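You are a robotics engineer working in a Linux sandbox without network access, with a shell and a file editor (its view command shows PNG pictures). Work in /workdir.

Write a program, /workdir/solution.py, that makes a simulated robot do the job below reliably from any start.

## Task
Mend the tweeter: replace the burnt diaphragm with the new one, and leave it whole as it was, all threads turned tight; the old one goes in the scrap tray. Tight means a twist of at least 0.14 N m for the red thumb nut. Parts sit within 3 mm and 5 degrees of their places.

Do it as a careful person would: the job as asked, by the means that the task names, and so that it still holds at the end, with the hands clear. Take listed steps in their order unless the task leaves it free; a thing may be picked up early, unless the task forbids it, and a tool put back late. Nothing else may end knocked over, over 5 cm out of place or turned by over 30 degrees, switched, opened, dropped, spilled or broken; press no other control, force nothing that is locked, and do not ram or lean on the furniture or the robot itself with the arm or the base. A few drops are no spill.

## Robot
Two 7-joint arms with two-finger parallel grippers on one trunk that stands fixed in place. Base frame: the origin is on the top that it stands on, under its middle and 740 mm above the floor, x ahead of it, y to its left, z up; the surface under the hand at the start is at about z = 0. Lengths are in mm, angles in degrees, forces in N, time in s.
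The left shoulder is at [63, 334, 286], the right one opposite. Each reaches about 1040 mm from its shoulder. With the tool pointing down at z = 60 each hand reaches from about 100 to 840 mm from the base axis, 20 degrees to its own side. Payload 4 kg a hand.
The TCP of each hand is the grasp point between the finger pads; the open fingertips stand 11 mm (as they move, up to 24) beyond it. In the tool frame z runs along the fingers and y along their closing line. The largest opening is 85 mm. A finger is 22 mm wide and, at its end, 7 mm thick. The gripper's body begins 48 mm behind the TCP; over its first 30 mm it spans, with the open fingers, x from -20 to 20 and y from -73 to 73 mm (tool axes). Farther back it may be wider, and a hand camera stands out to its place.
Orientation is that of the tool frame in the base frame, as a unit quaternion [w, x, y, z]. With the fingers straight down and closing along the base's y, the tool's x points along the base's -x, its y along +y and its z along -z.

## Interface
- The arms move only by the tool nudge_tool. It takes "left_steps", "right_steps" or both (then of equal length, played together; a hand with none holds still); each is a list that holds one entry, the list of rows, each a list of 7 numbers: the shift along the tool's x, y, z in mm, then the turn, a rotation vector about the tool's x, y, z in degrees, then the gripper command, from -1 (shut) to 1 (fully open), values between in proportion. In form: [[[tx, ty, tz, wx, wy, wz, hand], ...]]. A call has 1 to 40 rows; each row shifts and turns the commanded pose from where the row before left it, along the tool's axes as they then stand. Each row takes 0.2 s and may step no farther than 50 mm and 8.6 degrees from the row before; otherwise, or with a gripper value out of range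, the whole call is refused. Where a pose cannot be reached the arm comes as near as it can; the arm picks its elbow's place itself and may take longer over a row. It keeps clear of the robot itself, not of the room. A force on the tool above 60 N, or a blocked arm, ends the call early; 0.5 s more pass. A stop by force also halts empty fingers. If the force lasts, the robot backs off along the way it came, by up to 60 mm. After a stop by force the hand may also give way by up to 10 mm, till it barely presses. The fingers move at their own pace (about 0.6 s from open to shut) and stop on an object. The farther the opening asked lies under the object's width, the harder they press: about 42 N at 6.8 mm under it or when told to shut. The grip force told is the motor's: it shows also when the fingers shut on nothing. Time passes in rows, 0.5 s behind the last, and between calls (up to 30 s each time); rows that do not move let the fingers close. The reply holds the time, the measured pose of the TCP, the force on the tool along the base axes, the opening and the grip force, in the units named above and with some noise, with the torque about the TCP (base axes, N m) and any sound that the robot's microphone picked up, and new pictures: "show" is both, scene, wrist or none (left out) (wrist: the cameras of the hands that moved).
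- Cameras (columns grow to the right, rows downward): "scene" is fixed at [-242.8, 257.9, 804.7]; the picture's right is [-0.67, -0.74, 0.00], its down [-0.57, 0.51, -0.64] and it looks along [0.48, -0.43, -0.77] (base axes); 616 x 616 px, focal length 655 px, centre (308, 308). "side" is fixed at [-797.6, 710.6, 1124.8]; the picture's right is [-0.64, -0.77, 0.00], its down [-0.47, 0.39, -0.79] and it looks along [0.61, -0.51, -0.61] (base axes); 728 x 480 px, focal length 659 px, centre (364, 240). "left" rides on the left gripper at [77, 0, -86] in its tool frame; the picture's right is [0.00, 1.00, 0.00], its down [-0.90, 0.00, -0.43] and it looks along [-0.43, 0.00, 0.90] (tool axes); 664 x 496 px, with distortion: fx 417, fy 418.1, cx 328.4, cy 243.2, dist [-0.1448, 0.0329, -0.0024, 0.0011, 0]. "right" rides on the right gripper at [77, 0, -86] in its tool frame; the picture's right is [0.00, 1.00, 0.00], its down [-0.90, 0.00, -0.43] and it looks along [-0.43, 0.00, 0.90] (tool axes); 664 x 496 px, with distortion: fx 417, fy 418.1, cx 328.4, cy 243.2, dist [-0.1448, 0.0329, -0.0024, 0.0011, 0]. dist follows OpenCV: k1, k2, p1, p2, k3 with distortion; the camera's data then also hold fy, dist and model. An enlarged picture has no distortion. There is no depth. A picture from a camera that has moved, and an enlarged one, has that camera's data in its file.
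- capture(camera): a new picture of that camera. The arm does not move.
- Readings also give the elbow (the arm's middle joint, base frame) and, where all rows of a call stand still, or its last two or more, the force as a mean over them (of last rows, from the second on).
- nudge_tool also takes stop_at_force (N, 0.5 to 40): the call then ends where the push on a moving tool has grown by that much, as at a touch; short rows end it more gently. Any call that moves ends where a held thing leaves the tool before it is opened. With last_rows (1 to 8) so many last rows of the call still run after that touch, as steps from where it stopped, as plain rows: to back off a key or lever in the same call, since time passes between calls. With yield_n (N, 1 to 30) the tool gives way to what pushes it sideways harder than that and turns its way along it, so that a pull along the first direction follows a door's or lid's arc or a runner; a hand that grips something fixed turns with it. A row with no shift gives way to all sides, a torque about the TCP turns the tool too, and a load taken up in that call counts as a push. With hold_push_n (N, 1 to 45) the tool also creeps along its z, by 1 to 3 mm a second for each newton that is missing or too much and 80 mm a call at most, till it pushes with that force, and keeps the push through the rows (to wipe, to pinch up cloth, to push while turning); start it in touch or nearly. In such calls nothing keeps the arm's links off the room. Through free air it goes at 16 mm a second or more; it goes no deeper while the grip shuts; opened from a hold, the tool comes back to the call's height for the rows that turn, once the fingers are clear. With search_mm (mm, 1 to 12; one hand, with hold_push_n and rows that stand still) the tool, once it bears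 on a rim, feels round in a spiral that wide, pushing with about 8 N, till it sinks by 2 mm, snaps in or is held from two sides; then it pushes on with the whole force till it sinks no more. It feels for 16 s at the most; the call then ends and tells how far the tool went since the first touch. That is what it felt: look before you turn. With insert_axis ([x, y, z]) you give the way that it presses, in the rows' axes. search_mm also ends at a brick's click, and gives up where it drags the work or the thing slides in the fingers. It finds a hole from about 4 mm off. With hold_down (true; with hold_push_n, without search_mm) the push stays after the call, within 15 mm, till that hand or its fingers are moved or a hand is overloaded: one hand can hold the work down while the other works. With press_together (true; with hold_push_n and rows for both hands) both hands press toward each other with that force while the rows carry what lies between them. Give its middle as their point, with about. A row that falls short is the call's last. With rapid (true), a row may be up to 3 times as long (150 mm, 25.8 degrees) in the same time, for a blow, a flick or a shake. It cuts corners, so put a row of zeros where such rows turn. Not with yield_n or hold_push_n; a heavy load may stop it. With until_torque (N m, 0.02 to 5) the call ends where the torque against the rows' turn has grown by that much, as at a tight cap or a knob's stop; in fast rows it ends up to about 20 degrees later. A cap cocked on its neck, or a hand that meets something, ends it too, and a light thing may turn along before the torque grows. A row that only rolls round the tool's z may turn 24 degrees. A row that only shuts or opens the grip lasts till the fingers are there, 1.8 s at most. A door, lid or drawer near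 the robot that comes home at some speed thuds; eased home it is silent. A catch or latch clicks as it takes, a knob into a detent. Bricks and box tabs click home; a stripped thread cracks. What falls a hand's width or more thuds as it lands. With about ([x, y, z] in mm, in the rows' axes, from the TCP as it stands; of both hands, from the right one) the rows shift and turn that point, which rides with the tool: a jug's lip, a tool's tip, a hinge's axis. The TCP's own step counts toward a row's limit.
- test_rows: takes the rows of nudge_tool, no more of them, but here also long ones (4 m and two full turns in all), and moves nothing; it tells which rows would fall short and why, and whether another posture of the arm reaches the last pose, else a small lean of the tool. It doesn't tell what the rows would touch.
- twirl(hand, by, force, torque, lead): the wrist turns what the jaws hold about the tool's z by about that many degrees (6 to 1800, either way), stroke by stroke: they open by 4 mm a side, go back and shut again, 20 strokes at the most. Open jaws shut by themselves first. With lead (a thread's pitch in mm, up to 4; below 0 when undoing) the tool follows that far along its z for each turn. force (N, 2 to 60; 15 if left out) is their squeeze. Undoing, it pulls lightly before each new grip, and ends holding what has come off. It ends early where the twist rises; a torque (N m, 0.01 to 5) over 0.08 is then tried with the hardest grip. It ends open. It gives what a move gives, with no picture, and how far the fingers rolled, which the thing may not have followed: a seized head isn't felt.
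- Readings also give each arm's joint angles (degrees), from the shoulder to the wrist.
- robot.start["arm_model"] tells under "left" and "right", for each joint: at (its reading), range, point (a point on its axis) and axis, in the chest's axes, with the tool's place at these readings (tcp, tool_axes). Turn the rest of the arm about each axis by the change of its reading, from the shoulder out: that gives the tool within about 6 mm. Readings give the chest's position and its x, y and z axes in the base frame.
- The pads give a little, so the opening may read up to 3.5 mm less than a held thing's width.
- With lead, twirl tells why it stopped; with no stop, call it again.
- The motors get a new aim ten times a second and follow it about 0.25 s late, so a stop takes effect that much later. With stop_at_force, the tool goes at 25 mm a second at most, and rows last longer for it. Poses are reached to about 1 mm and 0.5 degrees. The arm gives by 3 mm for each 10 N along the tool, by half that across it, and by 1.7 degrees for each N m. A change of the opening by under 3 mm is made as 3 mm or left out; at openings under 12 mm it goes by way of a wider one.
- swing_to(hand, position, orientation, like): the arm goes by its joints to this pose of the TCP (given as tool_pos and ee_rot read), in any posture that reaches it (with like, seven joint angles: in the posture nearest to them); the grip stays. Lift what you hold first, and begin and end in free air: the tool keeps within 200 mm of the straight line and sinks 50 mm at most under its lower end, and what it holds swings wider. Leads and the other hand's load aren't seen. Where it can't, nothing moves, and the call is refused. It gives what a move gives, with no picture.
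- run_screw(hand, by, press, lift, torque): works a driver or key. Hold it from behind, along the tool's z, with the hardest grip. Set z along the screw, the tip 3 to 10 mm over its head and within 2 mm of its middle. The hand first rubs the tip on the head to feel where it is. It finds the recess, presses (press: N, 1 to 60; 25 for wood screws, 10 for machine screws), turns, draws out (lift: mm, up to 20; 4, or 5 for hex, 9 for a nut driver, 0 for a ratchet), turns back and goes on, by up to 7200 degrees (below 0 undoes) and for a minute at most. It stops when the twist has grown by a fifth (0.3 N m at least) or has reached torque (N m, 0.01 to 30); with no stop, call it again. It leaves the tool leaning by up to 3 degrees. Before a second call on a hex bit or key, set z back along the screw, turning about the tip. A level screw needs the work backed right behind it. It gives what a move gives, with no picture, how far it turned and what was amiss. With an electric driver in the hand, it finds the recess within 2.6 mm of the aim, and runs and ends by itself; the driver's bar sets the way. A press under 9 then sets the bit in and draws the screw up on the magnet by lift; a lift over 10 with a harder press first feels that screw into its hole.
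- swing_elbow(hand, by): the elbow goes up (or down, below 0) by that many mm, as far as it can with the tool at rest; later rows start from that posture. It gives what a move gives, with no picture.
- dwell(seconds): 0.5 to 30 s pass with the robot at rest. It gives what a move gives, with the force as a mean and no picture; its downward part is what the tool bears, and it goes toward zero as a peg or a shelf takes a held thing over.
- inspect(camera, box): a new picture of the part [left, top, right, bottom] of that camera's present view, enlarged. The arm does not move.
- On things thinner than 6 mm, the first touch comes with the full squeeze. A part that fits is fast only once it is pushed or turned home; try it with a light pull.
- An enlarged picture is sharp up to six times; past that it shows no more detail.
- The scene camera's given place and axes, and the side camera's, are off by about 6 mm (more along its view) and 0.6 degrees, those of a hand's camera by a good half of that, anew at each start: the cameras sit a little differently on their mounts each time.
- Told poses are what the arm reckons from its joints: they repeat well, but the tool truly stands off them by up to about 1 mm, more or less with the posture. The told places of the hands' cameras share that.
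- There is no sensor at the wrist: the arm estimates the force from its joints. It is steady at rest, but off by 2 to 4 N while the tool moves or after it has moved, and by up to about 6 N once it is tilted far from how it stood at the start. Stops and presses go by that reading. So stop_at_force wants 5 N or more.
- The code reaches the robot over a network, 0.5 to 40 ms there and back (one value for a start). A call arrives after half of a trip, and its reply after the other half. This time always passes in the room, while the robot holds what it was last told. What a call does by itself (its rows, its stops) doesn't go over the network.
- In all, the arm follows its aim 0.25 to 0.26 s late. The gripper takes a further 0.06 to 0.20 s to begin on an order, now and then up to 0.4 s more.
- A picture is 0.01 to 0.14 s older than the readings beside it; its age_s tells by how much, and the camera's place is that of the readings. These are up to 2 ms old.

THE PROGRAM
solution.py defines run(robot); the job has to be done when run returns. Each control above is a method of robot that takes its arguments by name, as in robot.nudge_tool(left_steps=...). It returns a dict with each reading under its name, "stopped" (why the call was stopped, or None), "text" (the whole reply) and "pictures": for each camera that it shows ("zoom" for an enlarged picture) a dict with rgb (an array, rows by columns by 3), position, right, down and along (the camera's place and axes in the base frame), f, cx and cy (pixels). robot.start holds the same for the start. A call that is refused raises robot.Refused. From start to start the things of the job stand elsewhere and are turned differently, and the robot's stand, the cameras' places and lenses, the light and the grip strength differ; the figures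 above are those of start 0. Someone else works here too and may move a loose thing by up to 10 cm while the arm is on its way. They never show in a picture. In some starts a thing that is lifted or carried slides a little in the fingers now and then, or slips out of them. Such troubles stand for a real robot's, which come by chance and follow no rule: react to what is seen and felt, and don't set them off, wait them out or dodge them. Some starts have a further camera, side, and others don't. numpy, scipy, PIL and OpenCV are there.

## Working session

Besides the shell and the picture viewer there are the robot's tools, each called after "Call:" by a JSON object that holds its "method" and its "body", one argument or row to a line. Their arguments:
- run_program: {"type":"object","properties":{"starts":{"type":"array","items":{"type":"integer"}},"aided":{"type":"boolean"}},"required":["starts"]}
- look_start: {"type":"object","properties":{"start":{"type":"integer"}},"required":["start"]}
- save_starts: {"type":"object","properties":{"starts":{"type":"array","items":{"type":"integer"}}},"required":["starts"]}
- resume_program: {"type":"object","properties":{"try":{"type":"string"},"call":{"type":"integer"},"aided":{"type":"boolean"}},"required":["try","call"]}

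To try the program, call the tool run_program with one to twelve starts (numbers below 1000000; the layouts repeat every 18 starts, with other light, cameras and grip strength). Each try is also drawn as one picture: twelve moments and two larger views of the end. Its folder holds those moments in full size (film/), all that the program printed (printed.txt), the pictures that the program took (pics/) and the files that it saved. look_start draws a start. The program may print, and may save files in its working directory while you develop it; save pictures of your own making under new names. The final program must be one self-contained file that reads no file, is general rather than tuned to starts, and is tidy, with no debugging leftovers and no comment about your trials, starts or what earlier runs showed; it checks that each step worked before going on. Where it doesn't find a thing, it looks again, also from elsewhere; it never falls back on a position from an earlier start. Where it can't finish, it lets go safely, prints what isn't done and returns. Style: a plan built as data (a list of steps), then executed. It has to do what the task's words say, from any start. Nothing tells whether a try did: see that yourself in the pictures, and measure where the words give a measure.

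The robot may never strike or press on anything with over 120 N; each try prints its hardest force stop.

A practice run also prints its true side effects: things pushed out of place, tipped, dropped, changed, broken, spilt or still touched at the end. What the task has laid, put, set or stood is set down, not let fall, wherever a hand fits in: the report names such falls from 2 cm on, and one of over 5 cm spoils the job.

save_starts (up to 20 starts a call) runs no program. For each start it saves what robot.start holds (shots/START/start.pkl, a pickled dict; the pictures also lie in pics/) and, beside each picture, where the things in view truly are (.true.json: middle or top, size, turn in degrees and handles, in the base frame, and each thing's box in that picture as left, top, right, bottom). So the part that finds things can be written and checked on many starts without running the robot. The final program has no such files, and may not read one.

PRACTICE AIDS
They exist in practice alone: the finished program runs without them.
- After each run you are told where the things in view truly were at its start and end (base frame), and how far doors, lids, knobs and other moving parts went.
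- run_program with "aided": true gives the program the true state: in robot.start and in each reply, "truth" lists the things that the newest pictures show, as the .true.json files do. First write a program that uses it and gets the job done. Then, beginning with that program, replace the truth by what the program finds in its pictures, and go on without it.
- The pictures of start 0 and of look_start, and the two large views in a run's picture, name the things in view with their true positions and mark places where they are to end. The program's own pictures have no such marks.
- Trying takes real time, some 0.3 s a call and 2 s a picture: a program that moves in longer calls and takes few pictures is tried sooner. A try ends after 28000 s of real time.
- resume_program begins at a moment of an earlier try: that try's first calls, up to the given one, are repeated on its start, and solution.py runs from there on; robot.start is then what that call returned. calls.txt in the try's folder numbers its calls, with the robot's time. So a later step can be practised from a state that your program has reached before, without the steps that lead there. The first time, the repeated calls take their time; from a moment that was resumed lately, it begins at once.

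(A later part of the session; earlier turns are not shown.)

Call:
{"method": "run_program", "body": {
  "starts": [250,251,252,253,254,255,256,257,258,259,260,261]
}}

```text
start 250: the program ran to its end; ended at 799 s after 406 calls; force stops 0; side effects: none; picture: runs/028_start250/film.png
truly, at the start (base frame, mm): tweeter magnet middle [205.0, -34.0, 43.0], turned -123.0 degrees; new diaphragm middle [320.0, -255.0, 18.0], turned 53.0 degrees; tweeter cover middle [205.0, -34.0, 75.0], turned -123.0 degrees; red thumb nut middle [178.0, -75.0, 85.0], turned -123.0 degrees; red thumb nut middle [231.0, 8.0, 85.0], turned -123.0 degrees; scrap tray top [265.0, 170.0, 4.0], turned -92.0 degrees; tweeter leaflet middle [533.0, -101.0, 133.0], turned -73.0 degrees; scrap tray middle [265.0, 170.0, 15.0], turned -92.0 degrees; spares board middle [252.0, -284.0, 4.0], turned -102.0 degrees
truly, at the end (base frame, mm): tweeter magnet middle [204.0, -33.0, 43.0], turned -122.0 degrees; tweeter cover middle [204.0, -34.0, 75.0], turned -122.0 degrees; red thumb nut middle [178.0, -75.0, 85.0], turned 98.0 degrees; red thumb nut middle [229.0, 8.0, 85.0], turned 61.0 degrees; burnt diaphragm middle [265.0, 168.0, 14.0], turned -38.0 degrees; scrap tray top [265.0, 170.0, 4.0], turned -92.0 degrees; scrap tray middle [265.0, 170.0, 15.0], turned -92.0 degrees; blue shorts middle [103.0, -593.0, 90.0], its own corners (two of the hem, then the upper outer ends) [[123.0, -549.0, 67.0], [-26.0, -567.0, 25.0], [-7.0, -662.0, 33.0], [136.0, -669.0, 24.0]], the middle of its top edge [35.0, -605.0, 40.0], 18% lying open; tweeter leaflet middle [533.0, -101.0, 133.0], turned -73.0 degrees; beige shorts middle [100.0, -584.0, 30.0], its own corners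 (two of the hem, then the upper outer ends) [[109.0, -538.0, 5.0], [-23.0, -548.0, 5.0], [-20.0, -652.0, 9.0], [129.0, -677.0, 6.0]], the middle of its top edge [23.0, -604.0, 5.0], 18% lying open; teal t-shirt middle [380.0, -582.0, 48.0], its own corners (two of the hem, then the upper outer ends) [[372.0, -488.0, 7.0], [400.0, -592.0, 6.0], [251.0, -501.0, 16.0], [440.0, -513.0, 5.0]], the middle of its top edge [348.0, -692.0, 9.0], 12% lying open
1. find the tweeter
2. find the scrap tray
3. have the new diaphragm within reach
4. take off the first nut
5. take off the second nut
6. take off the cover
7. take off the clamp ring
8. put the burnt diaphragm in the scrap tray
9. seat the new diaphragm
10. put the clamp ring back
11. put the cover back
12. screw the first nut tight
13. screw the second nut tight
14. see that the burnt diaphragm is still in the tray
15. draw the hand back
The tweeter is mended.

start 251: the program ran to its end; ended at 783 s after 407 calls; force stops 0; side effects: none; picture: runs/028_start251/film.png
truly, at the start (base frame, mm): tweeter magnet middle [423.0, -222.0, 43.0], turned -34.0 degrees; new diaphragm middle [638.0, -52.0, 18.0], turned 48.0 degrees; tweeter cover middle [423.0, -222.0, 75.0], turned -34.0 degrees; red thumb nut middle [463.0, -249.0, 85.0], turned -34.0 degrees; red thumb nut middle [382.0, -194.0, 85.0], turned -34.0 degrees; scrap tray top [232.0, -82.0, 4.0], turned -5.0 degrees; tweeter leaflet middle [459.0, 172.0, 133.0], turned 14.0 degrees; spares board middle [680.0, -98.0, 4.0], turned -5.0 degrees; scrap tray middle [232.0, -82.0, 15.0], turned -5.0 degrees
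truly, at the end (base frame, mm): tweeter magnet middle [423.0, -223.0, 43.0], turned -35.0 degrees; new diaphragm middle [423.0, -223.0, 59.0], turned -5.0 degrees; tweeter cover middle [423.0, -223.0, 75.0], turned -35.0 degrees; red thumb nut middle [463.0, -251.0, 85.0], turned 172.0 degrees; red thumb nut middle [383.0, -195.0, 85.0], turned 142.0 degrees; burnt diaphragm middle [231.0, -85.0, 14.0], turned 56.0 degrees; scrap tray top [232.0, -82.0, 4.0], turned -5.0 degrees; cable reeler supply drum middle [220.0, 630.0, 290.0], turned to 0.0 degrees (shut 0.0, open 360.0); scrap tray middle [232.0, -82.0, 15.0], turned -5.0 degrees; cable reeler crank middle [656.0, 630.0, 302.0], turned to 0.0 degrees (shut 0.0, open 360.0)
truly, parts that move: cable reeler supply drum turns from 0 (shut) to 360 (open) degrees: 0 at the start, 0 to 0 on the way, 0 at the end; cable reeler crank turns from 0 (shut) to 360 (open) degrees: 0 at the start, 0 to 0 on the way, 0 at the end
1. find the tweeter
2. find the scrap tray
3. have the new diaphragm within reach
4. take off the first nut
5. take off the second nut
6. take off the cover
7. take off the clamp ring
8. put the burnt diaphragm in the scrap tray
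9. seat the new diaphragm
10. put the clamp ring back
11. put the cover back
12. screw the first nut tight
13. screw the second nut tight
14. see that the burnt diaphragm is still in the tray
15. draw the hand back
The tweeter is mended.

start 252: the program ran to its end; ended at 646 s after 347 calls; force stops 0; side effects: none; picture: runs/028_start252/film.png
truly, at the start (base frame, mm): tweeter magnet middle [172.0, -103.0, 43.0], turned -114.0 degrees; new diaphragm middle [213.0, -371.0, 18.0], turned -137.0 degrees; tweeter cover middle [172.0, -103.0, 75.0], turned -114.0 degrees; red thumb nut middle [153.0, -147.0, 85.0], turned -114.0 degrees; red thumb nut middle [192.0, -58.0, 85.0], turned -114.0 degrees; scrap tray top [205.0, 139.0, 4.0], turned -117.0 degrees; tweeter leaflet middle [476.0, -6.0, 133.0], turned -78.0 degrees; spares board middle [230.0, -302.0, 4.0], turned -80.0 degrees; teal t-shirt middle [381.0, -582.0, 48.0], its own corners (two of the hem, then the upper outer ends) [[373.0, -488.0, 7.0], [400.0, -592.0, 6.0], [252.0, -501.0, 16.0], [440.0, -513.0, 5.0]], the middle of its top edge [349.0, -692.0, 9.0], 12% lying open
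truly, at the end (base frame, mm): tweeter magnet middle [172.0, -103.0, 43.0], turned -114.0 degrees; new diaphragm middle [172.0, -103.0, 60.0], turned -126.0 degrees; clamp ring middle [173.0, -102.0, 68.0], turned -98.0 degrees; tweeter cover middle [336.0, -203.0, 19.0], turned -106.0 degrees; red thumb nut middle [331.0, -62.0, 7.0], turned -11.0 degrees; red thumb nut middle [223.0, -197.0, 7.0], turned -36.0 degrees; burnt diaphragm middle [209.0, 125.0, 14.0], turned -53.0 degrees; scrap tray top [205.0, 139.0, 4.0], turned -117.0 degrees; spares board middle [230.0, -302.0, 4.0], turned -80.0 degrees; scrap tray middle [205.0, 139.0, 15.0], turned -117.0 degrees; tweeter leaflet middle [476.0, -6.0, 133.0], turned -78.0 degrees; blue shorts middle [103.0, -593.0, 90.0], its own corners (two of the hem, then the upper outer ends) [[123.0, -549.0, 67.0], [-26.0, -567.0, 25.0], [-7.0, -662.0, 33.0], [136.0, -669.0, 24.0]], the middle of its top edge [35.0, -605.0, 40.0], 18% lying open; beige shorts middle [101.0, -583.0, 30.0], its own corners (two of the hem, then the upper outer ends) [[109.0, -538.0, 5.0], [-22.0, -548.0, 5.0], [-20.0, -652.0, 9.0], [129.0, -677.0, 6.0]], the middle of its top edge [23.0, -604.0, 5.0], 18% lying open; teal t-shirt middle [381.0, -582.0, 48.0], its own corners (two of the hem, then the upper outer ends) [[373.0, -488.0, 7.0], [400.0, -592.0, 6.0], [252.0, -501.0, 16.0], [440.0, -513.0, 5.0]], the middle of its top edge [349.0, -692.0, 9.0], 12% lying open
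1. find the tweeter
2. find the scrap tray
3. have the new diaphragm within reach
4. take off the first nut
5. take off the second nut
6. take off the cover
7. take off the clamp ring
8. put the burnt diaphragm in the scrap tray
9. seat the new diaphragm
10. put the clamp ring back
11. put the cover back
  the cover slipped out of the fingers
  the cover lies with its knob out of reach
  the cover lies with its knob out of reach
  the cover lies with its knob out of reach
  the cover lies with its knob out of reach
  the cover lies with its knob out of reach
Not done: put the cover back; screw the first nut tight; screw the second nut tight; see that the burnt diaphragm is still in the tray; draw the hand back.

start 253: the program ran to its end; ended at 827 s after 411 calls; force stops 0; side effects: none; picture: runs/028_start253/film.png
truly, at the start (base frame, mm): tweeter magnet middle [371.0, -168.0, 43.0], turned -30.0 degrees; new diaphragm middle [605.0, -75.0, 18.0], turned -95.0 degrees; tweeter cover middle [371.0, -168.0, 75.0], turned -30.0 degrees; red thumb nut middle [414.0, -192.0, 85.0], turned -30.0 degrees; red thumb nut middle [329.0, -143.0, 85.0], turned -30.0 degrees; scrap tray top [136.0, -124.0, 4.0], turned -17.0 degrees; tweeter leaflet middle [355.0, 141.0, 133.0], turned 15.0 degrees; spares board middle [574.0, -109.0, 4.0], turned -3.0 degrees
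truly, at the end (base frame, mm): tweeter magnet middle [370.0, -170.0, 43.0], turned -29.0 degrees; new diaphragm middle [370.0, -170.0, 59.0], turned -149.0 degrees; tweeter cover middle [370.0, -170.0, 75.0], turned -29.0 degrees; red thumb nut middle [413.0, -194.0, 85.0], turned 170.0 degrees; red thumb nut middle [327.0, -146.0, 85.0], turned 157.0 degrees; burnt diaphragm middle [135.0, -126.0, 14.0], turned 71.0 degrees; scrap tray top [136.0, -123.0, 4.0], turned -17.0 degrees; cable reeler supply drum middle [170.0, 630.0, 290.0], turned to 0.0 degrees (shut 0.0, open 360.0); scrap tray middle [136.0, -123.0, 15.0], turned -17.0 degrees; tweeter leaflet middle [355.0, 141.0, 133.0], turned 15.0 degrees; spares board middle [574.0, -109.0, 4.0], turned -3.0 degrees
truly, parts that move: cable reeler supply drum turns from 0 (shut) to 360 (open) degrees: 0 at the start, 0 to 0 on the way, 0 at the end
1. find the tweeter
2. find the scrap tray
3. have the new diaphragm within reach
4. take off the first nut
5. take off the second nut
6. take off the cover
7. take off the clamp ring
8. put the burnt diaphragm in the scrap tray
9. seat the new diaphragm
10. put the clamp ring back
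11. put the cover back
12. screw the first nut tight
13. screw the second nut tight
14. see that the burnt diaphragm is still in the tray
15. draw the hand back
The tweeter is mended.

start 254: the program ran to its end; ended at 770 s after 406 calls; force stops 0; side effects: none; picture: runs/028_start254/film.png
truly, at the start (base frame, mm): tweeter magnet middle [396.0, -60.0, 43.0], turned -59.0 degrees; new diaphragm middle [635.0, -45.0, 18.0], turned 85.0 degrees; tweeter cover middle [396.0, -60.0, 75.0], turned -59.0 degrees; red thumb nut middle [422.0, -102.0, 85.0], turned -59.0 degrees; red thumb nut middle [370.0, -18.0, 85.0], turned -59.0 degrees; scrap tray top [176.0, -116.0, 4.0], turned -20.0 degrees; tweeter leaflet middle [449.0, 158.0, 133.0], turned -4.0 degrees; scrap tray middle [176.0, -116.0, 15.0], turned -20.0 degrees
truly, at the end (base frame, mm): tweeter magnet middle [396.0, -60.0, 43.0], turned -59.0 degrees; new diaphragm middle [396.0, -60.0, 59.0], turned -179.0 degrees; tweeter cover middle [397.0, -61.0, 75.0], turned -59.0 degrees; red thumb nut middle [422.0, -102.0, 85.0], turned 154.0 degrees; red thumb nut middle [370.0, -19.0, 85.0], turned 129.0 degrees; burnt diaphragm middle [190.0, -108.0, 14.0], turned -118.0 degrees; scrap tray top [176.0, -116.0, 4.0], turned -20.0 degrees; cable reeler supply drum middle [220.0, 630.0, 290.0], turned to 0.0 degrees (shut 0.0, open 360.0); scrap tray middle [176.0, -116.0, 15.0], turned -20.0 degrees; tweeter leaflet middle [449.0, 158.0, 133.0], turned -4.0 degrees
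truly, parts that move: cable reeler supply drum turns from 0 (shut) to 360 (open) degrees: 0 at the start, 0 to 0 on the way, 0 at the end
1. find the tweeter
2. find the scrap tray
3. have the new diaphragm within reach
4. take off the first nut
5. take off the second nut
6. take off the cover
7. take off the clamp ring
8. put the burnt diaphragm in the scrap tray
9. seat the new diaphragm
10. put the clamp ring back
11. put the cover back
12. screw the first nut tight
13. screw the second nut tight
14. see that the burnt diaphragm is still in the tray
15. draw the hand back
The tweeter is mended.

start 255: the program ran to its end; ended at 794 s after 407 calls; force stops 0; side effects: none; picture: runs/028_start255/film.png
truly, at the start (base frame, mm): tweeter magnet middle [409.0, -186.0, 43.0], turned 9.0 degrees; new diaphragm middle [568.0, -106.0, 18.0], turned -143.0 degrees; tweeter cover middle [409.0, -186.0, 75.0], turned 9.0 degrees; red thumb nut middle [458.0, -179.0, 85.0], turned 9.0 degrees; red thumb nut middle [361.0, -194.0, 85.0], turned 9.0 degrees; scrap tray top [146.0, -101.0, 4.0], turned 10.0 degrees; tweeter leaflet middle [338.0, 135.0, 133.0], turned 1.0 degrees; spares board middle [623.0, -132.0, 4.0], turned 5.0 degrees
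truly, at the end (base frame, mm): tweeter magnet middle [409.0, -187.0, 43.0], turned 8.0 degrees; new diaphragm middle [410.0, -187.0, 60.0], turned -159.0 degrees; tweeter cover middle [410.0, -187.0, 75.0], turned 8.0 degrees; red thumb nut middle [458.0, -180.0, 85.0], turned -156.0 degrees; red thumb nut middle [361.0, -194.0, 85.0], turned -156.0 degrees; burnt diaphragm middle [146.0, -89.0, 14.0], turned 70.0 degrees; scrap tray top [146.0, -101.0, 4.0], turned 10.0 degrees; cable reeler supply drum middle [170.0, 630.0, 290.0], turned to 0.0 degrees (shut 0.0, open 360.0); cable reeler crank middle [606.0, 630.0, 302.0], turned to 0.0 degrees (shut 0.0, open 360.0); scrap tray middle [146.0, -101.0, 15.0], turned 10.0 degrees; tweeter leaflet middle [338.0, 135.0, 133.0], turned 1.0 degrees; spares board middle [623.0, -132.0, 4.0], turned 5.0 degrees
truly, parts that move: cable reeler supply drum turns from 0 (shut) to 360 (open) degrees: 0 at the start, 0 to 0 on the way, 0 at the end; cable reeler crank turns from 0 (shut) to 360 (open) degrees: 0 at the start, 0 to 0 on the way, 0 at the end
1. find the tweeter
2. find the scrap tray
3. have the new diaphragm within reach
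4. take off the first nut
5. take off the second nut
6. take off the cover
7. take off the clamp ring
8. put the burnt diaphragm in the scrap tray
9. seat the new diaphragm
10. put the clamp ring back
11. put the cover back
12. screw the first nut tight
13. screw the second nut tight
14. see that the burnt diaphragm is still in the tray
15. draw the hand back
The tweeter is mended.

start 256: the program ran to its end; ended at 805 s after 420 calls; force stops 0; side effects: none; picture: runs/028_start256/film.png
truly, at the start (base frame, mm): tweeter magnet middle [212.0, -113.0, 43.0], turned -36.0 degrees; new diaphragm middle [309.0, -389.0, 18.0], turned -112.0 degrees; tweeter cover middle [212.0, -113.0, 75.0], turned -36.0 degrees; red thumb nut middle [252.0, -142.0, 85.0], turned -36.0 degrees; red thumb nut middle [173.0, -84.0, 85.0], turned -36.0 degrees; scrap tray top [267.0, 125.0, 4.0], turned -104.0 degrees; tweeter leaflet middle [523.0, -132.0, 133.0], turned -90.0 degrees; teal t-shirt middle [381.0, -582.0, 48.0], its own corners (two of the hem, then the upper outer ends) [[373.0, -488.0, 7.0], [400.0, -592.0, 6.0], [252.0, -501.0, 16.0], [440.0, -513.0, 5.0]], the middle of its top edge [349.0, -692.0, 9.0], 12% lying open; spares board middle [277.0, -360.0, 4.0], turned -70.0 degrees; scrap tray middle [267.0, 125.0, 15.0], turned -104.0 degrees; cable reeler supply drum middle [980.0, 130.0, 290.0], turned to 0.0 degrees (shut 0.0, open 360.0)
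truly, at the end (base frame, mm): tweeter magnet middle [212.0, -113.0, 43.0], turned -36.0 degrees; new diaphragm middle [213.0, -113.0, 60.0], turned -78.0 degrees; tweeter cover middle [212.0, -114.0, 75.0], turned -36.0 degrees; red thumb nut middle [252.0, -142.0, 85.0], turned 174.0 degrees; red thumb nut middle [173.0, -84.0, 85.0], turned 147.0 degrees; burnt diaphragm middle [268.0, 125.0, 14.0], turned -44.0 degrees; scrap tray top [267.0, 125.0, 4.0], turned -104.0 degrees; scrap tray middle [267.0, 125.0, 15.0], turned -104.0 degrees; blue shorts middle [103.0, -593.0, 90.0], its own corners (two of the hem, then the upper outer ends) [[123.0, -549.0, 67.0], [-26.0, -567.0, 25.0], [-7.0, -662.0, 33.0], [136.0, -669.0, 24.0]], the middle of its top edge [35.0, -605.0, 40.0], 18% lying open; tweeter leaflet middle [523.0, -132.0, 133.0], turned -90.0 degrees; teal t-shirt middle [381.0, -582.0, 48.0], its own corners (two of the hem, then the upper outer ends) [[373.0, -488.0, 7.0], [400.0, -592.0, 6.0], [252.0, -501.0, 16.0], [440.0, -513.0, 5.0]], the middle of its top edge [349.0, -692.0, 9.0], 12% lying open; beige shorts middle [101.0, -583.0, 30.0], its own corners (two of the hem, then the upper outer ends) [[109.0, -538.0, 5.0], [-22.0, -548.0, 5.0], [-20.0, -652.0, 9.0], [129.0, -677.0, 6.0]], the middle of its top edge [23.0, -604.0, 5.0], 18% lying open
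truly, parts that move: cable reeler supply drum turns from 0 (shut) to 360 (open) degrees: 0 at the start, 0 to 0 on the way, 0 at the end
1. find the tweeter
2. find the scrap tray
3. have the new diaphragm within reach
4. take off the first nut
5. take off the second nut
6. take off the cover
7. take off the clamp ring
8. put the burnt diaphragm in the scrap tray
9. seat the new diaphragm
10. put the clamp ring back
11. put the cover back
12. screw the first nut tight
13. screw the second nut tight
14. see that the burnt diaphragm is still in the tray
15. draw the hand back
The tweeter is mended.

start 257: the program ran to its end; ended at 1081 s after 539 calls; force stops 0; side effects: none; picture: runs/028_start257/film.png
truly, at the start (base frame, mm): tweeter magnet middle [457.0, -64.0, 43.0], turned -73.0 degrees; new diaphragm middle [660.0, -24.0, 15.0], turned 118.0 degrees; tweeter cover middle [457.0, -64.0, 75.0], turned -73.0 degrees; red thumb nut middle [472.0, -111.0, 85.0], turned -73.0 degrees; red thumb nut middle [442.0, -17.0, 85.0], turned -73.0 degrees; scrap tray top [167.0, -122.0, 4.0], turned -29.0 degrees; tweeter leaflet middle [367.0, 190.0, 133.0], turned -7.0 degrees; spares board middle [654.0, -109.0, 4.0], turned 9.0 degrees; scrap tray middle [167.0, -122.0, 15.0], turned -29.0 degrees
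truly, at the end (base frame, mm): tweeter magnet middle [457.0, -64.0, 43.0], turned -72.0 degrees; new diaphragm middle [457.0, -64.0, 60.0], turned -178.0 degrees; tweeter cover middle [458.0, -64.0, 75.0], turned -72.0 degrees; red thumb nut middle [472.0, -111.0, 85.0], turned 147.0 degrees; red thumb nut middle [443.0, -17.0, 85.0], turned 11.0 degrees; burnt diaphragm middle [166.0, -123.0, 14.0], turned -110.0 degrees; scrap tray top [167.0, -122.0, 4.0], turned -29.0 degrees; cable reeler supply drum middle [220.0, 630.0, 290.0], turned to 0.0 degrees (shut 0.0, open 360.0); tweeter leaflet middle [367.0, 190.0, 133.0], turned -7.0 degrees; scrap tray middle [167.0, -122.0, 15.0], turned -29.0 degrees; spares board middle [654.0, -109.0, 4.0], turned 9.0 degrees
truly, parts that move: cable reeler supply drum turns from 0 (shut) to 360 (open) degrees: 0 at the start, 0 to 0 on the way, 0 at the end; cable reeler crank turns from 0 (shut) to 360 (open) degrees: 0 at the start, 0 to 0 on the way, 0 at the end
1. find the tweeter
2. find the scrap tray
3. have the new diaphragm within reach
4. take off the first nut
5. take off the second nut
6. take off the cover
7. take off the clamp ring
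8. put the burnt diaphragm in the scrap tray
  the burnt diaphragm slipped out of the fingers
9. seat the new diaphragm
10. put the clamp ring back
11. put the cover back
12. screw the first nut tight
  the first nut slipped out of the fingers
13. screw the second nut tight
14. see that the burnt diaphragm is still in the tray
15. draw the hand back
The tweeter is mended.

start 258: the program ran to its end; ended at 786 s after 420 calls; force stops 0; side effects: none; picture: runs/028_start258/film.png
truly, at the start (base frame, mm): tweeter magnet middle [190.0, -61.0, 43.0], turned -71.0 degrees; new diaphragm middle [297.0, -334.0, 18.0], turned -59.0 degrees; tweeter cover middle [190.0, -61.0, 75.0], turned -71.0 degrees; red thumb nut middle [206.0, -107.0, 85.0], turned -71.0 degrees; red thumb nut middle [174.0, -14.0, 85.0], turned -71.0 degrees; scrap tray top [183.0, 170.0, 4.0], turned -78.0 degrees; tweeter leaflet middle [533.0, -18.0, 133.0], turned -80.0 degrees; scrap tray middle [183.0, 170.0, 15.0], turned -78.0 degrees; spares board middle [277.0, -270.0, 4.0], turned -52.0 degrees
truly, at the end (base frame, mm): tweeter magnet middle [190.0, -61.0, 43.0], turned -70.0 degrees; new diaphragm middle [190.0, -61.0, 59.0], turned -43.0 degrees; tweeter cover middle [190.0, -61.0, 75.0], turned -70.0 degrees; red thumb nut middle [206.0, -107.0, 85.0], turned 138.0 degrees; red thumb nut middle [174.0, -15.0, 85.0], turned 110.0 degrees; burnt diaphragm middle [186.0, 156.0, 14.0], turned -52.0 degrees; scrap tray top [183.0, 170.0, 4.0], turned -78.0 degrees; scrap tray middle [183.0, 170.0, 15.0], turned -78.0 degrees; blue shorts middle [103.0, -593.0, 90.0], its own corners (two of the hem, then the upper outer ends) [[123.0, -549.0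, 67.0], [-26.0, -567.0, 25.0], [-7.0, -662.0, 33.0], [136.0, -669.0, 24.0]], the middle of its top edge [35.0, -605.0, 40.0], 18% lying open; tweeter leaflet middle [533.0, -18.0, 133.0], turned -80.0 degrees; spares board middle [277.0, -270.0, 4.0], turned -52.0 degrees; beige shorts middle [101.0, -583.0, 30.0], its own corners (two of the hem, then the upper outer ends) [[109.0, -538.0, 5.0], [-22.0, -548.0, 5.0], [-20.0, -652.0, 9.0], [129.0, -677.0, 6.0]], the middle of its top edge [23.0, -604.0, 5.0], 18% lying open; teal t-shirt middle [381.0, -582.0, 48.0], its own corners (two of the hem, then the upper outer ends) [[373.0, -488.0, 7.0], [400.0, -592.0, 6.0], [252.0, -501.0, 16.0], [440.0, -513.0, 5.0]], the middle of its top edge [349.0, -692.0, 9.0], 12% lying open
1. find the tweeter
2. find the scrap tray
3. have the new diaphragm within reach
4. take off the first nut
5. take off the second nut
6. take off the cover
7. take off the clamp ring
8. put the burnt diaphragm in the scrap tray
9. seat the new diaphragm
10. put the clamp ring back
11. put the cover back
12. screw the first nut tight
13. screw the second nut tight
14. see that the burnt diaphragm is still in the tray
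15. draw the hand back
The tweeter is mended.

start 259: the program ran to its end; ended at 875 s after 450 calls; force stops 0; side effects: none; picture: runs/028_start259/film.png
truly, at the start (base frame, mm): tweeter magnet middle [173.0, -149.0, 43.0], turned -80.0 degrees; new diaphragm middle [190.0, -396.0, 14.0], turned -16.0 degrees; tweeter cover middle [173.0, -149.0, 75.0], turned -80.0 degrees; red thumb nut middle [182.0, -197.0, 85.0], turned -80.0 degrees; red thumb nut middle [165.0, -100.0, 85.0], turned -80.0 degrees; scrap tray top [264.0, 143.0, 4.0], turned -101.0 degrees; tweeter leaflet middle [557.0, -77.0, 133.0], turned -102.0 degrees; teal t-shirt middle [381.0, -582.0, 48.0], its own corners (two of the hem, then the upper outer ends) [[373.0, -488.0, 7.0], [400.0, -592.0, 6.0], [252.0, -501.0, 16.0], [440.0, -513.0, 5.0]], the middle of its top edge [349.0, -692.0, 9.0], 12% lying open; wash crate middle [218.0, -700.0, 25.0], turned -90.0 degrees; blue shorts middle [103.0, -593.0, 90.0], its own corners (two of the hem, then the upper outer ends) [[123.0, -549.0, 67.0], [-26.0, -567.0, 25.0], [-7.0, -662.0, 33.0], [136.0, -669.0, 24.0]], the middle of its top edge [35.0, -605.0, 40.0], 18% lying open; spares board middle [264.0, -332.0, 4.0], turned -94.0 degrees; beige shorts middle [101.0, -583.0, 30.0], its own corners (two of the hem, then the upper outer ends) [[109.0, -538.0, 5.0], [-22.0, -548.0, 5.0], [-20.0, -652.0, 9.0], [129.0, -677.0, 6.0]], the middle of its top edge [23.0, -604.0, 5.0], 18% lying open; scrap tray middle [264.0, 143.0, 15.0], turned -101.0 degrees
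truly, at the end (base frame, mm): tweeter magnet middle [173.0, -149.0, 43.0], turned -80.0 degrees; new diaphragm middle [173.0, -150.0, 59.0], turned 39.0 degrees; tweeter cover middle [173.0, -149.0, 75.0], turned -79.0 degrees; red thumb nut middle [182.0, -198.0, 85.0], turned 133.0 degrees; red thumb nut middle [165.0, -101.0, 85.0], turned 105.0 degrees; burnt diaphragm middle [264.0, 140.0, 14.0], turned -42.0 degrees; scrap tray top [264.0, 143.0, 4.0], turned -101.0 degrees; blue shorts middle [103.0, -593.0, 90.0], its own corners (two of the hem, then the upper outer ends) [[123.0, -549.0, 67.0], [-26.0, -567.0, 25.0], [-7.0, -662.0, 33.0], [136.0, -669.0, 24.0]], the middle of its top edge [35.0, -605.0, 40.0], 18% lying open; scrap tray middle [264.0, 143.0, 15.0], turned -101.0 degrees; spares board middle [264.0, -332.0, 4.0], turned -94.0 degrees; beige shorts middle [101.0, -583.0, 30.0], its own corners (two of the hem, then the upper outer ends) [[109.0, -538.0, 5.0], [-22.0, -548.0, 5.0], [-20.0, -652.0, 9.0], [129.0, -677.0, 6.0]], the middle of its top edge [23.0, -604.0, 5.0], 18% lying open; teal t-shirt middle [381.0, -582.0, 48.0], its own corners (two of the hem, then the upper outer ends) [[373.0, -488.0, 7.0], [400.0, -592.0, 6.0], [252.0, -501.0, 16.0], [440.0, -513.0, 5.0]], the middle of its top edge [349.0, -692.0, 9.0], 12% lying open
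1. find the tweeter
2. find the scrap tray
3. have the new diaphragm within reach
4. take off the first nut
5. take off the second nut
6. take off the cover
7. take off the clamp ring
8. put the burnt diaphragm in the scrap tray
9. seat the new diaphragm
10. put the clamp ring back
11. put the cover back
12. screw the first nut tight
13. screw the second nut tight
14. see that the burnt diaphragm is still in the tray
15. draw the hand back
The tweeter is mended.

start 260: the program ran to its end; ended at 846 s after 424 calls; force stops 0; side effects: none; picture: runs/028_start260/film.png
truly, at the start (base frame, mm): tweeter magnet middle [170.0, -95.0, 43.0], turned -112.0 degrees; new diaphragm middle [316.0, -264.0, 14.0], turned -95.0 degrees; tweeter cover middle [170.0, -95.0, 75.0], turned -112.0 degrees; red thumb nut middle [152.0, -141.0, 85.0], turned -112.0 degrees; red thumb nut middle [188.0, -50.0, 85.0], turned -112.0 degrees; scrap tray top [230.0, 129.0, 4.0], turned -77.0 degrees; teal t-shirt middle [381.0, -582.0, 48.0], its own corners (two of the hem, then the upper outer ends) [[373.0, -488.0, 7.0], [400.0, -592.0, 6.0], [252.0, -501.0, 16.0], [440.0, -513.0, 5.0]], the middle of its top edge [349.0, -692.0, 9.0], 12% lying open; tweeter leaflet middle [522.0, -27.0, 133.0], turned -85.0 degrees; spares board middle [252.0, -347.0, 4.0], turned -77.0 degrees; scrap tray middle [230.0, 129.0, 15.0], turned -77.0 degrees
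truly, at the end (base frame, mm): tweeter magnet middle [170.0, -95.0, 43.0], turned -112.0 degrees; new diaphragm middle [170.0, -95.0, 59.0], turned -142.0 degrees; tweeter cover middle [169.0, -96.0, 75.0], turned -112.0 degrees; red thumb nut middle [151.0, -140.0, 85.0], turned 104.0 degrees; red thumb nut middle [188.0, -49.0, 85.0], turned 73.0 degrees; burnt diaphragm middle [228.0, 129.0, 14.0], turned -50.0 degrees; scrap tray top [230.0, 129.0, 4.0], turned -77.0 degrees; scrap tray middle [230.0, 129.0, 15.0], turned -77.0 degrees; blue shorts middle [103.0, -593.0, 90.0], its own corners (two of the hem, then the upper outer ends) [[123.0, -549.0, 67.0], [-26.0, -567.0, 25.0], [-7.0, -662.0, 33.0], [136.0, -669.0, 24.0]], the middle of its top edge [35.0, -605.0, 40.0], 18% lying open; beige shorts middle [101.0, -583.0, 30.0], its own corners (two of the hem, then the upper outer ends) [[109.0, -538.0, 5.0], [-22.0, -548.0, 5.0], [-20.0, -652.0, 9.0], [129.0, -677.0, 6.0]], the middle of its top edge [23.0, -604.0, 5.0], 18% lying open; tweeter leaflet middle [522.0, -27.0, 133.0], turned -85.0 degrees; teal t-shirt middle [381.0, -582.0, 48.0], its own corners (two of the hem, then the upper outer ends) [[373.0, -488.0, 7.0], [400.0, -592.0, 6.0], [252.0, -501.0, 16.0], [440.0, -513.0, 5.0]], the middle of its top edge [349.0, -692.0, 9.0], 12% lying open
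1. find the tweeter
2. find the scrap tray
3. have the new diaphragm within reach
4. take off the first nut
5. take off the second nut
6. take off the cover
7. take off the clamp ring
8. put the burnt diaphragm in the scrap tray
9. seat the new diaphragm
10. put the clamp ring back
11. put the cover back
12. screw the first nut tight
13. screw the second nut tight
14. see that the burnt diaphragm is still in the tray
15. draw the hand back
The tweeter is mended.

start 261: the program ran to its end; ended at 891 s after 429 calls; force stops 0; side effects: none; picture: runs/028_start261/film.png
truly, at the start (base frame, mm): tweeter magnet middle [197.0, -17.0, 43.0], turned -97.0 degrees; new diaphragm middle [239.0, -302.0, 18.0], turned 110.0 degrees; tweeter cover middle [197.0, -17.0, 75.0], turned -97.0 degrees; red thumb nut middle [191.0, -65.0, 85.0], turned -97.0 degrees; red thumb nut middle [203.0, 32.0, 85.0], turned -97.0 degrees; scrap tray top [202.0, 163.0, 4.0], turned -105.0 degrees; tweeter leaflet middle [536.0, 32.0, 133.0], turned -102.0 degrees; spares board middle [283.0, -274.0, 4.0], turned -79.0 degrees; scrap tray middle [202.0, 163.0, 15.0], turned -105.0 degrees
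truly, at the end (base frame, mm): tweeter magnet middle [196.0, -17.0, 43.0], turned -97.0 degrees; new diaphragm middle [196.0, -17.0, 59.0], turned 84.0 degrees; tweeter cover middle [195.0, -16.0, 75.0], turned -97.0 degrees; red thumb nut middle [190.0, -65.0, 85.0], turned 107.0 degrees; red thumb nut middle [201.0, 32.0, 85.0], turned 120.0 degrees; burnt diaphragm middle [202.0, 166.0, 14.0], turned -49.0 degrees; scrap tray top [202.0, 163.0, 4.0], turned -105.0 degrees; scrap tray middle [202.0, 163.0, 15.0], turned -105.0 degrees; blue shorts middle [103.0, -593.0, 90.0], its own corners (two of the hem, then the upper outer ends) [[123.0, -549.0, 67.0], [-26.0, -567.0, 25.0], [-7.0, -662.0, 33.0], [136.0, -669.0, 24.0]], the middle of its top edge [35.0, -605.0, 40.0], 18% lying open; tweeter leaflet middle [536.0, 32.0, 133.0], turned -102.0 degrees; beige shorts middle [100.0, -584.0, 30.0], its own corners (two of the hem, then the upper outer ends) [[109.0, -538.0, 5.0], [-23.0, -548.0, 5.0], [-20.0, -652.0, 9.0], [129.0, -677.0, 6.0]], the middle of its top edge [23.0, -604.0, 5.0], 18% lying open; teal t-shirt middle [380.0, -582.0, 48.0], its own corners (two of the hem, then the upper outer ends) [[372.0, -488.0, 7.0], [400.0, -592.0, 6.0], [251.0, -501.0, 16.0], [440.0, -513.0, 5.0]], the middle of its top edge [348.0, -692.0, 9.0], 12% lying open
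1. find the tweeter
2. find the scrap tray
3. have the new diaphragm within reach
4. take off the first nut
5. take off the second nut
6. take off the cover
7. take off the clamp ring
8. put the burnt diaphragm in the scrap tray
9. seat the new diaphragm
10. put the clamp ring back
11. put the cover back
12. screw the first nut tight
13. screw the second nut tight
14. see that the burnt diaphragm is still in the tray
15. draw the hand back
The tweeter is mended.
```

```bash
cd /workdir; ls; wc -l src/*; cmp solution.py bak/v11/final.py && echo same; cat w/build; ls runs | tail -30
```

```text
__pycache__
bak
pics
runs
shots
solution.py
src
start0
w
  105 src/a_geom.py
  130 src/b_shapes.py
  266 src/c_view.py
  109 src/d_find.py
  227 src/e_arm.py
  118 src/f_bench.py
  534 src/g_job.py
  267 src/h_steps.py
   87 src/z_dev.py
 1843 total
same
#!/bin/bash
cd /workdir
if [ "$1" = final ]; then cat src/[a-y]_*.py > solution.py; else cat src/[a-z]_*.py $1 > solution.py; fi
python3 -m py_compile solution.py && wc -l solution.py
026_start79
026_start80
026_start81
026_start82
026_start83
026_start84
027_start238
027_start239
027_start240
027_start241
027_start242
027_start243
027_start244
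027_start245
027_start246
027_start247
027_start248
027_start249
028_start250
028_start251
028_start252
028_start253
028_start254
028_start255
028_start256
028_start257
028_start258
028_start259
028_start260
028_start261
```

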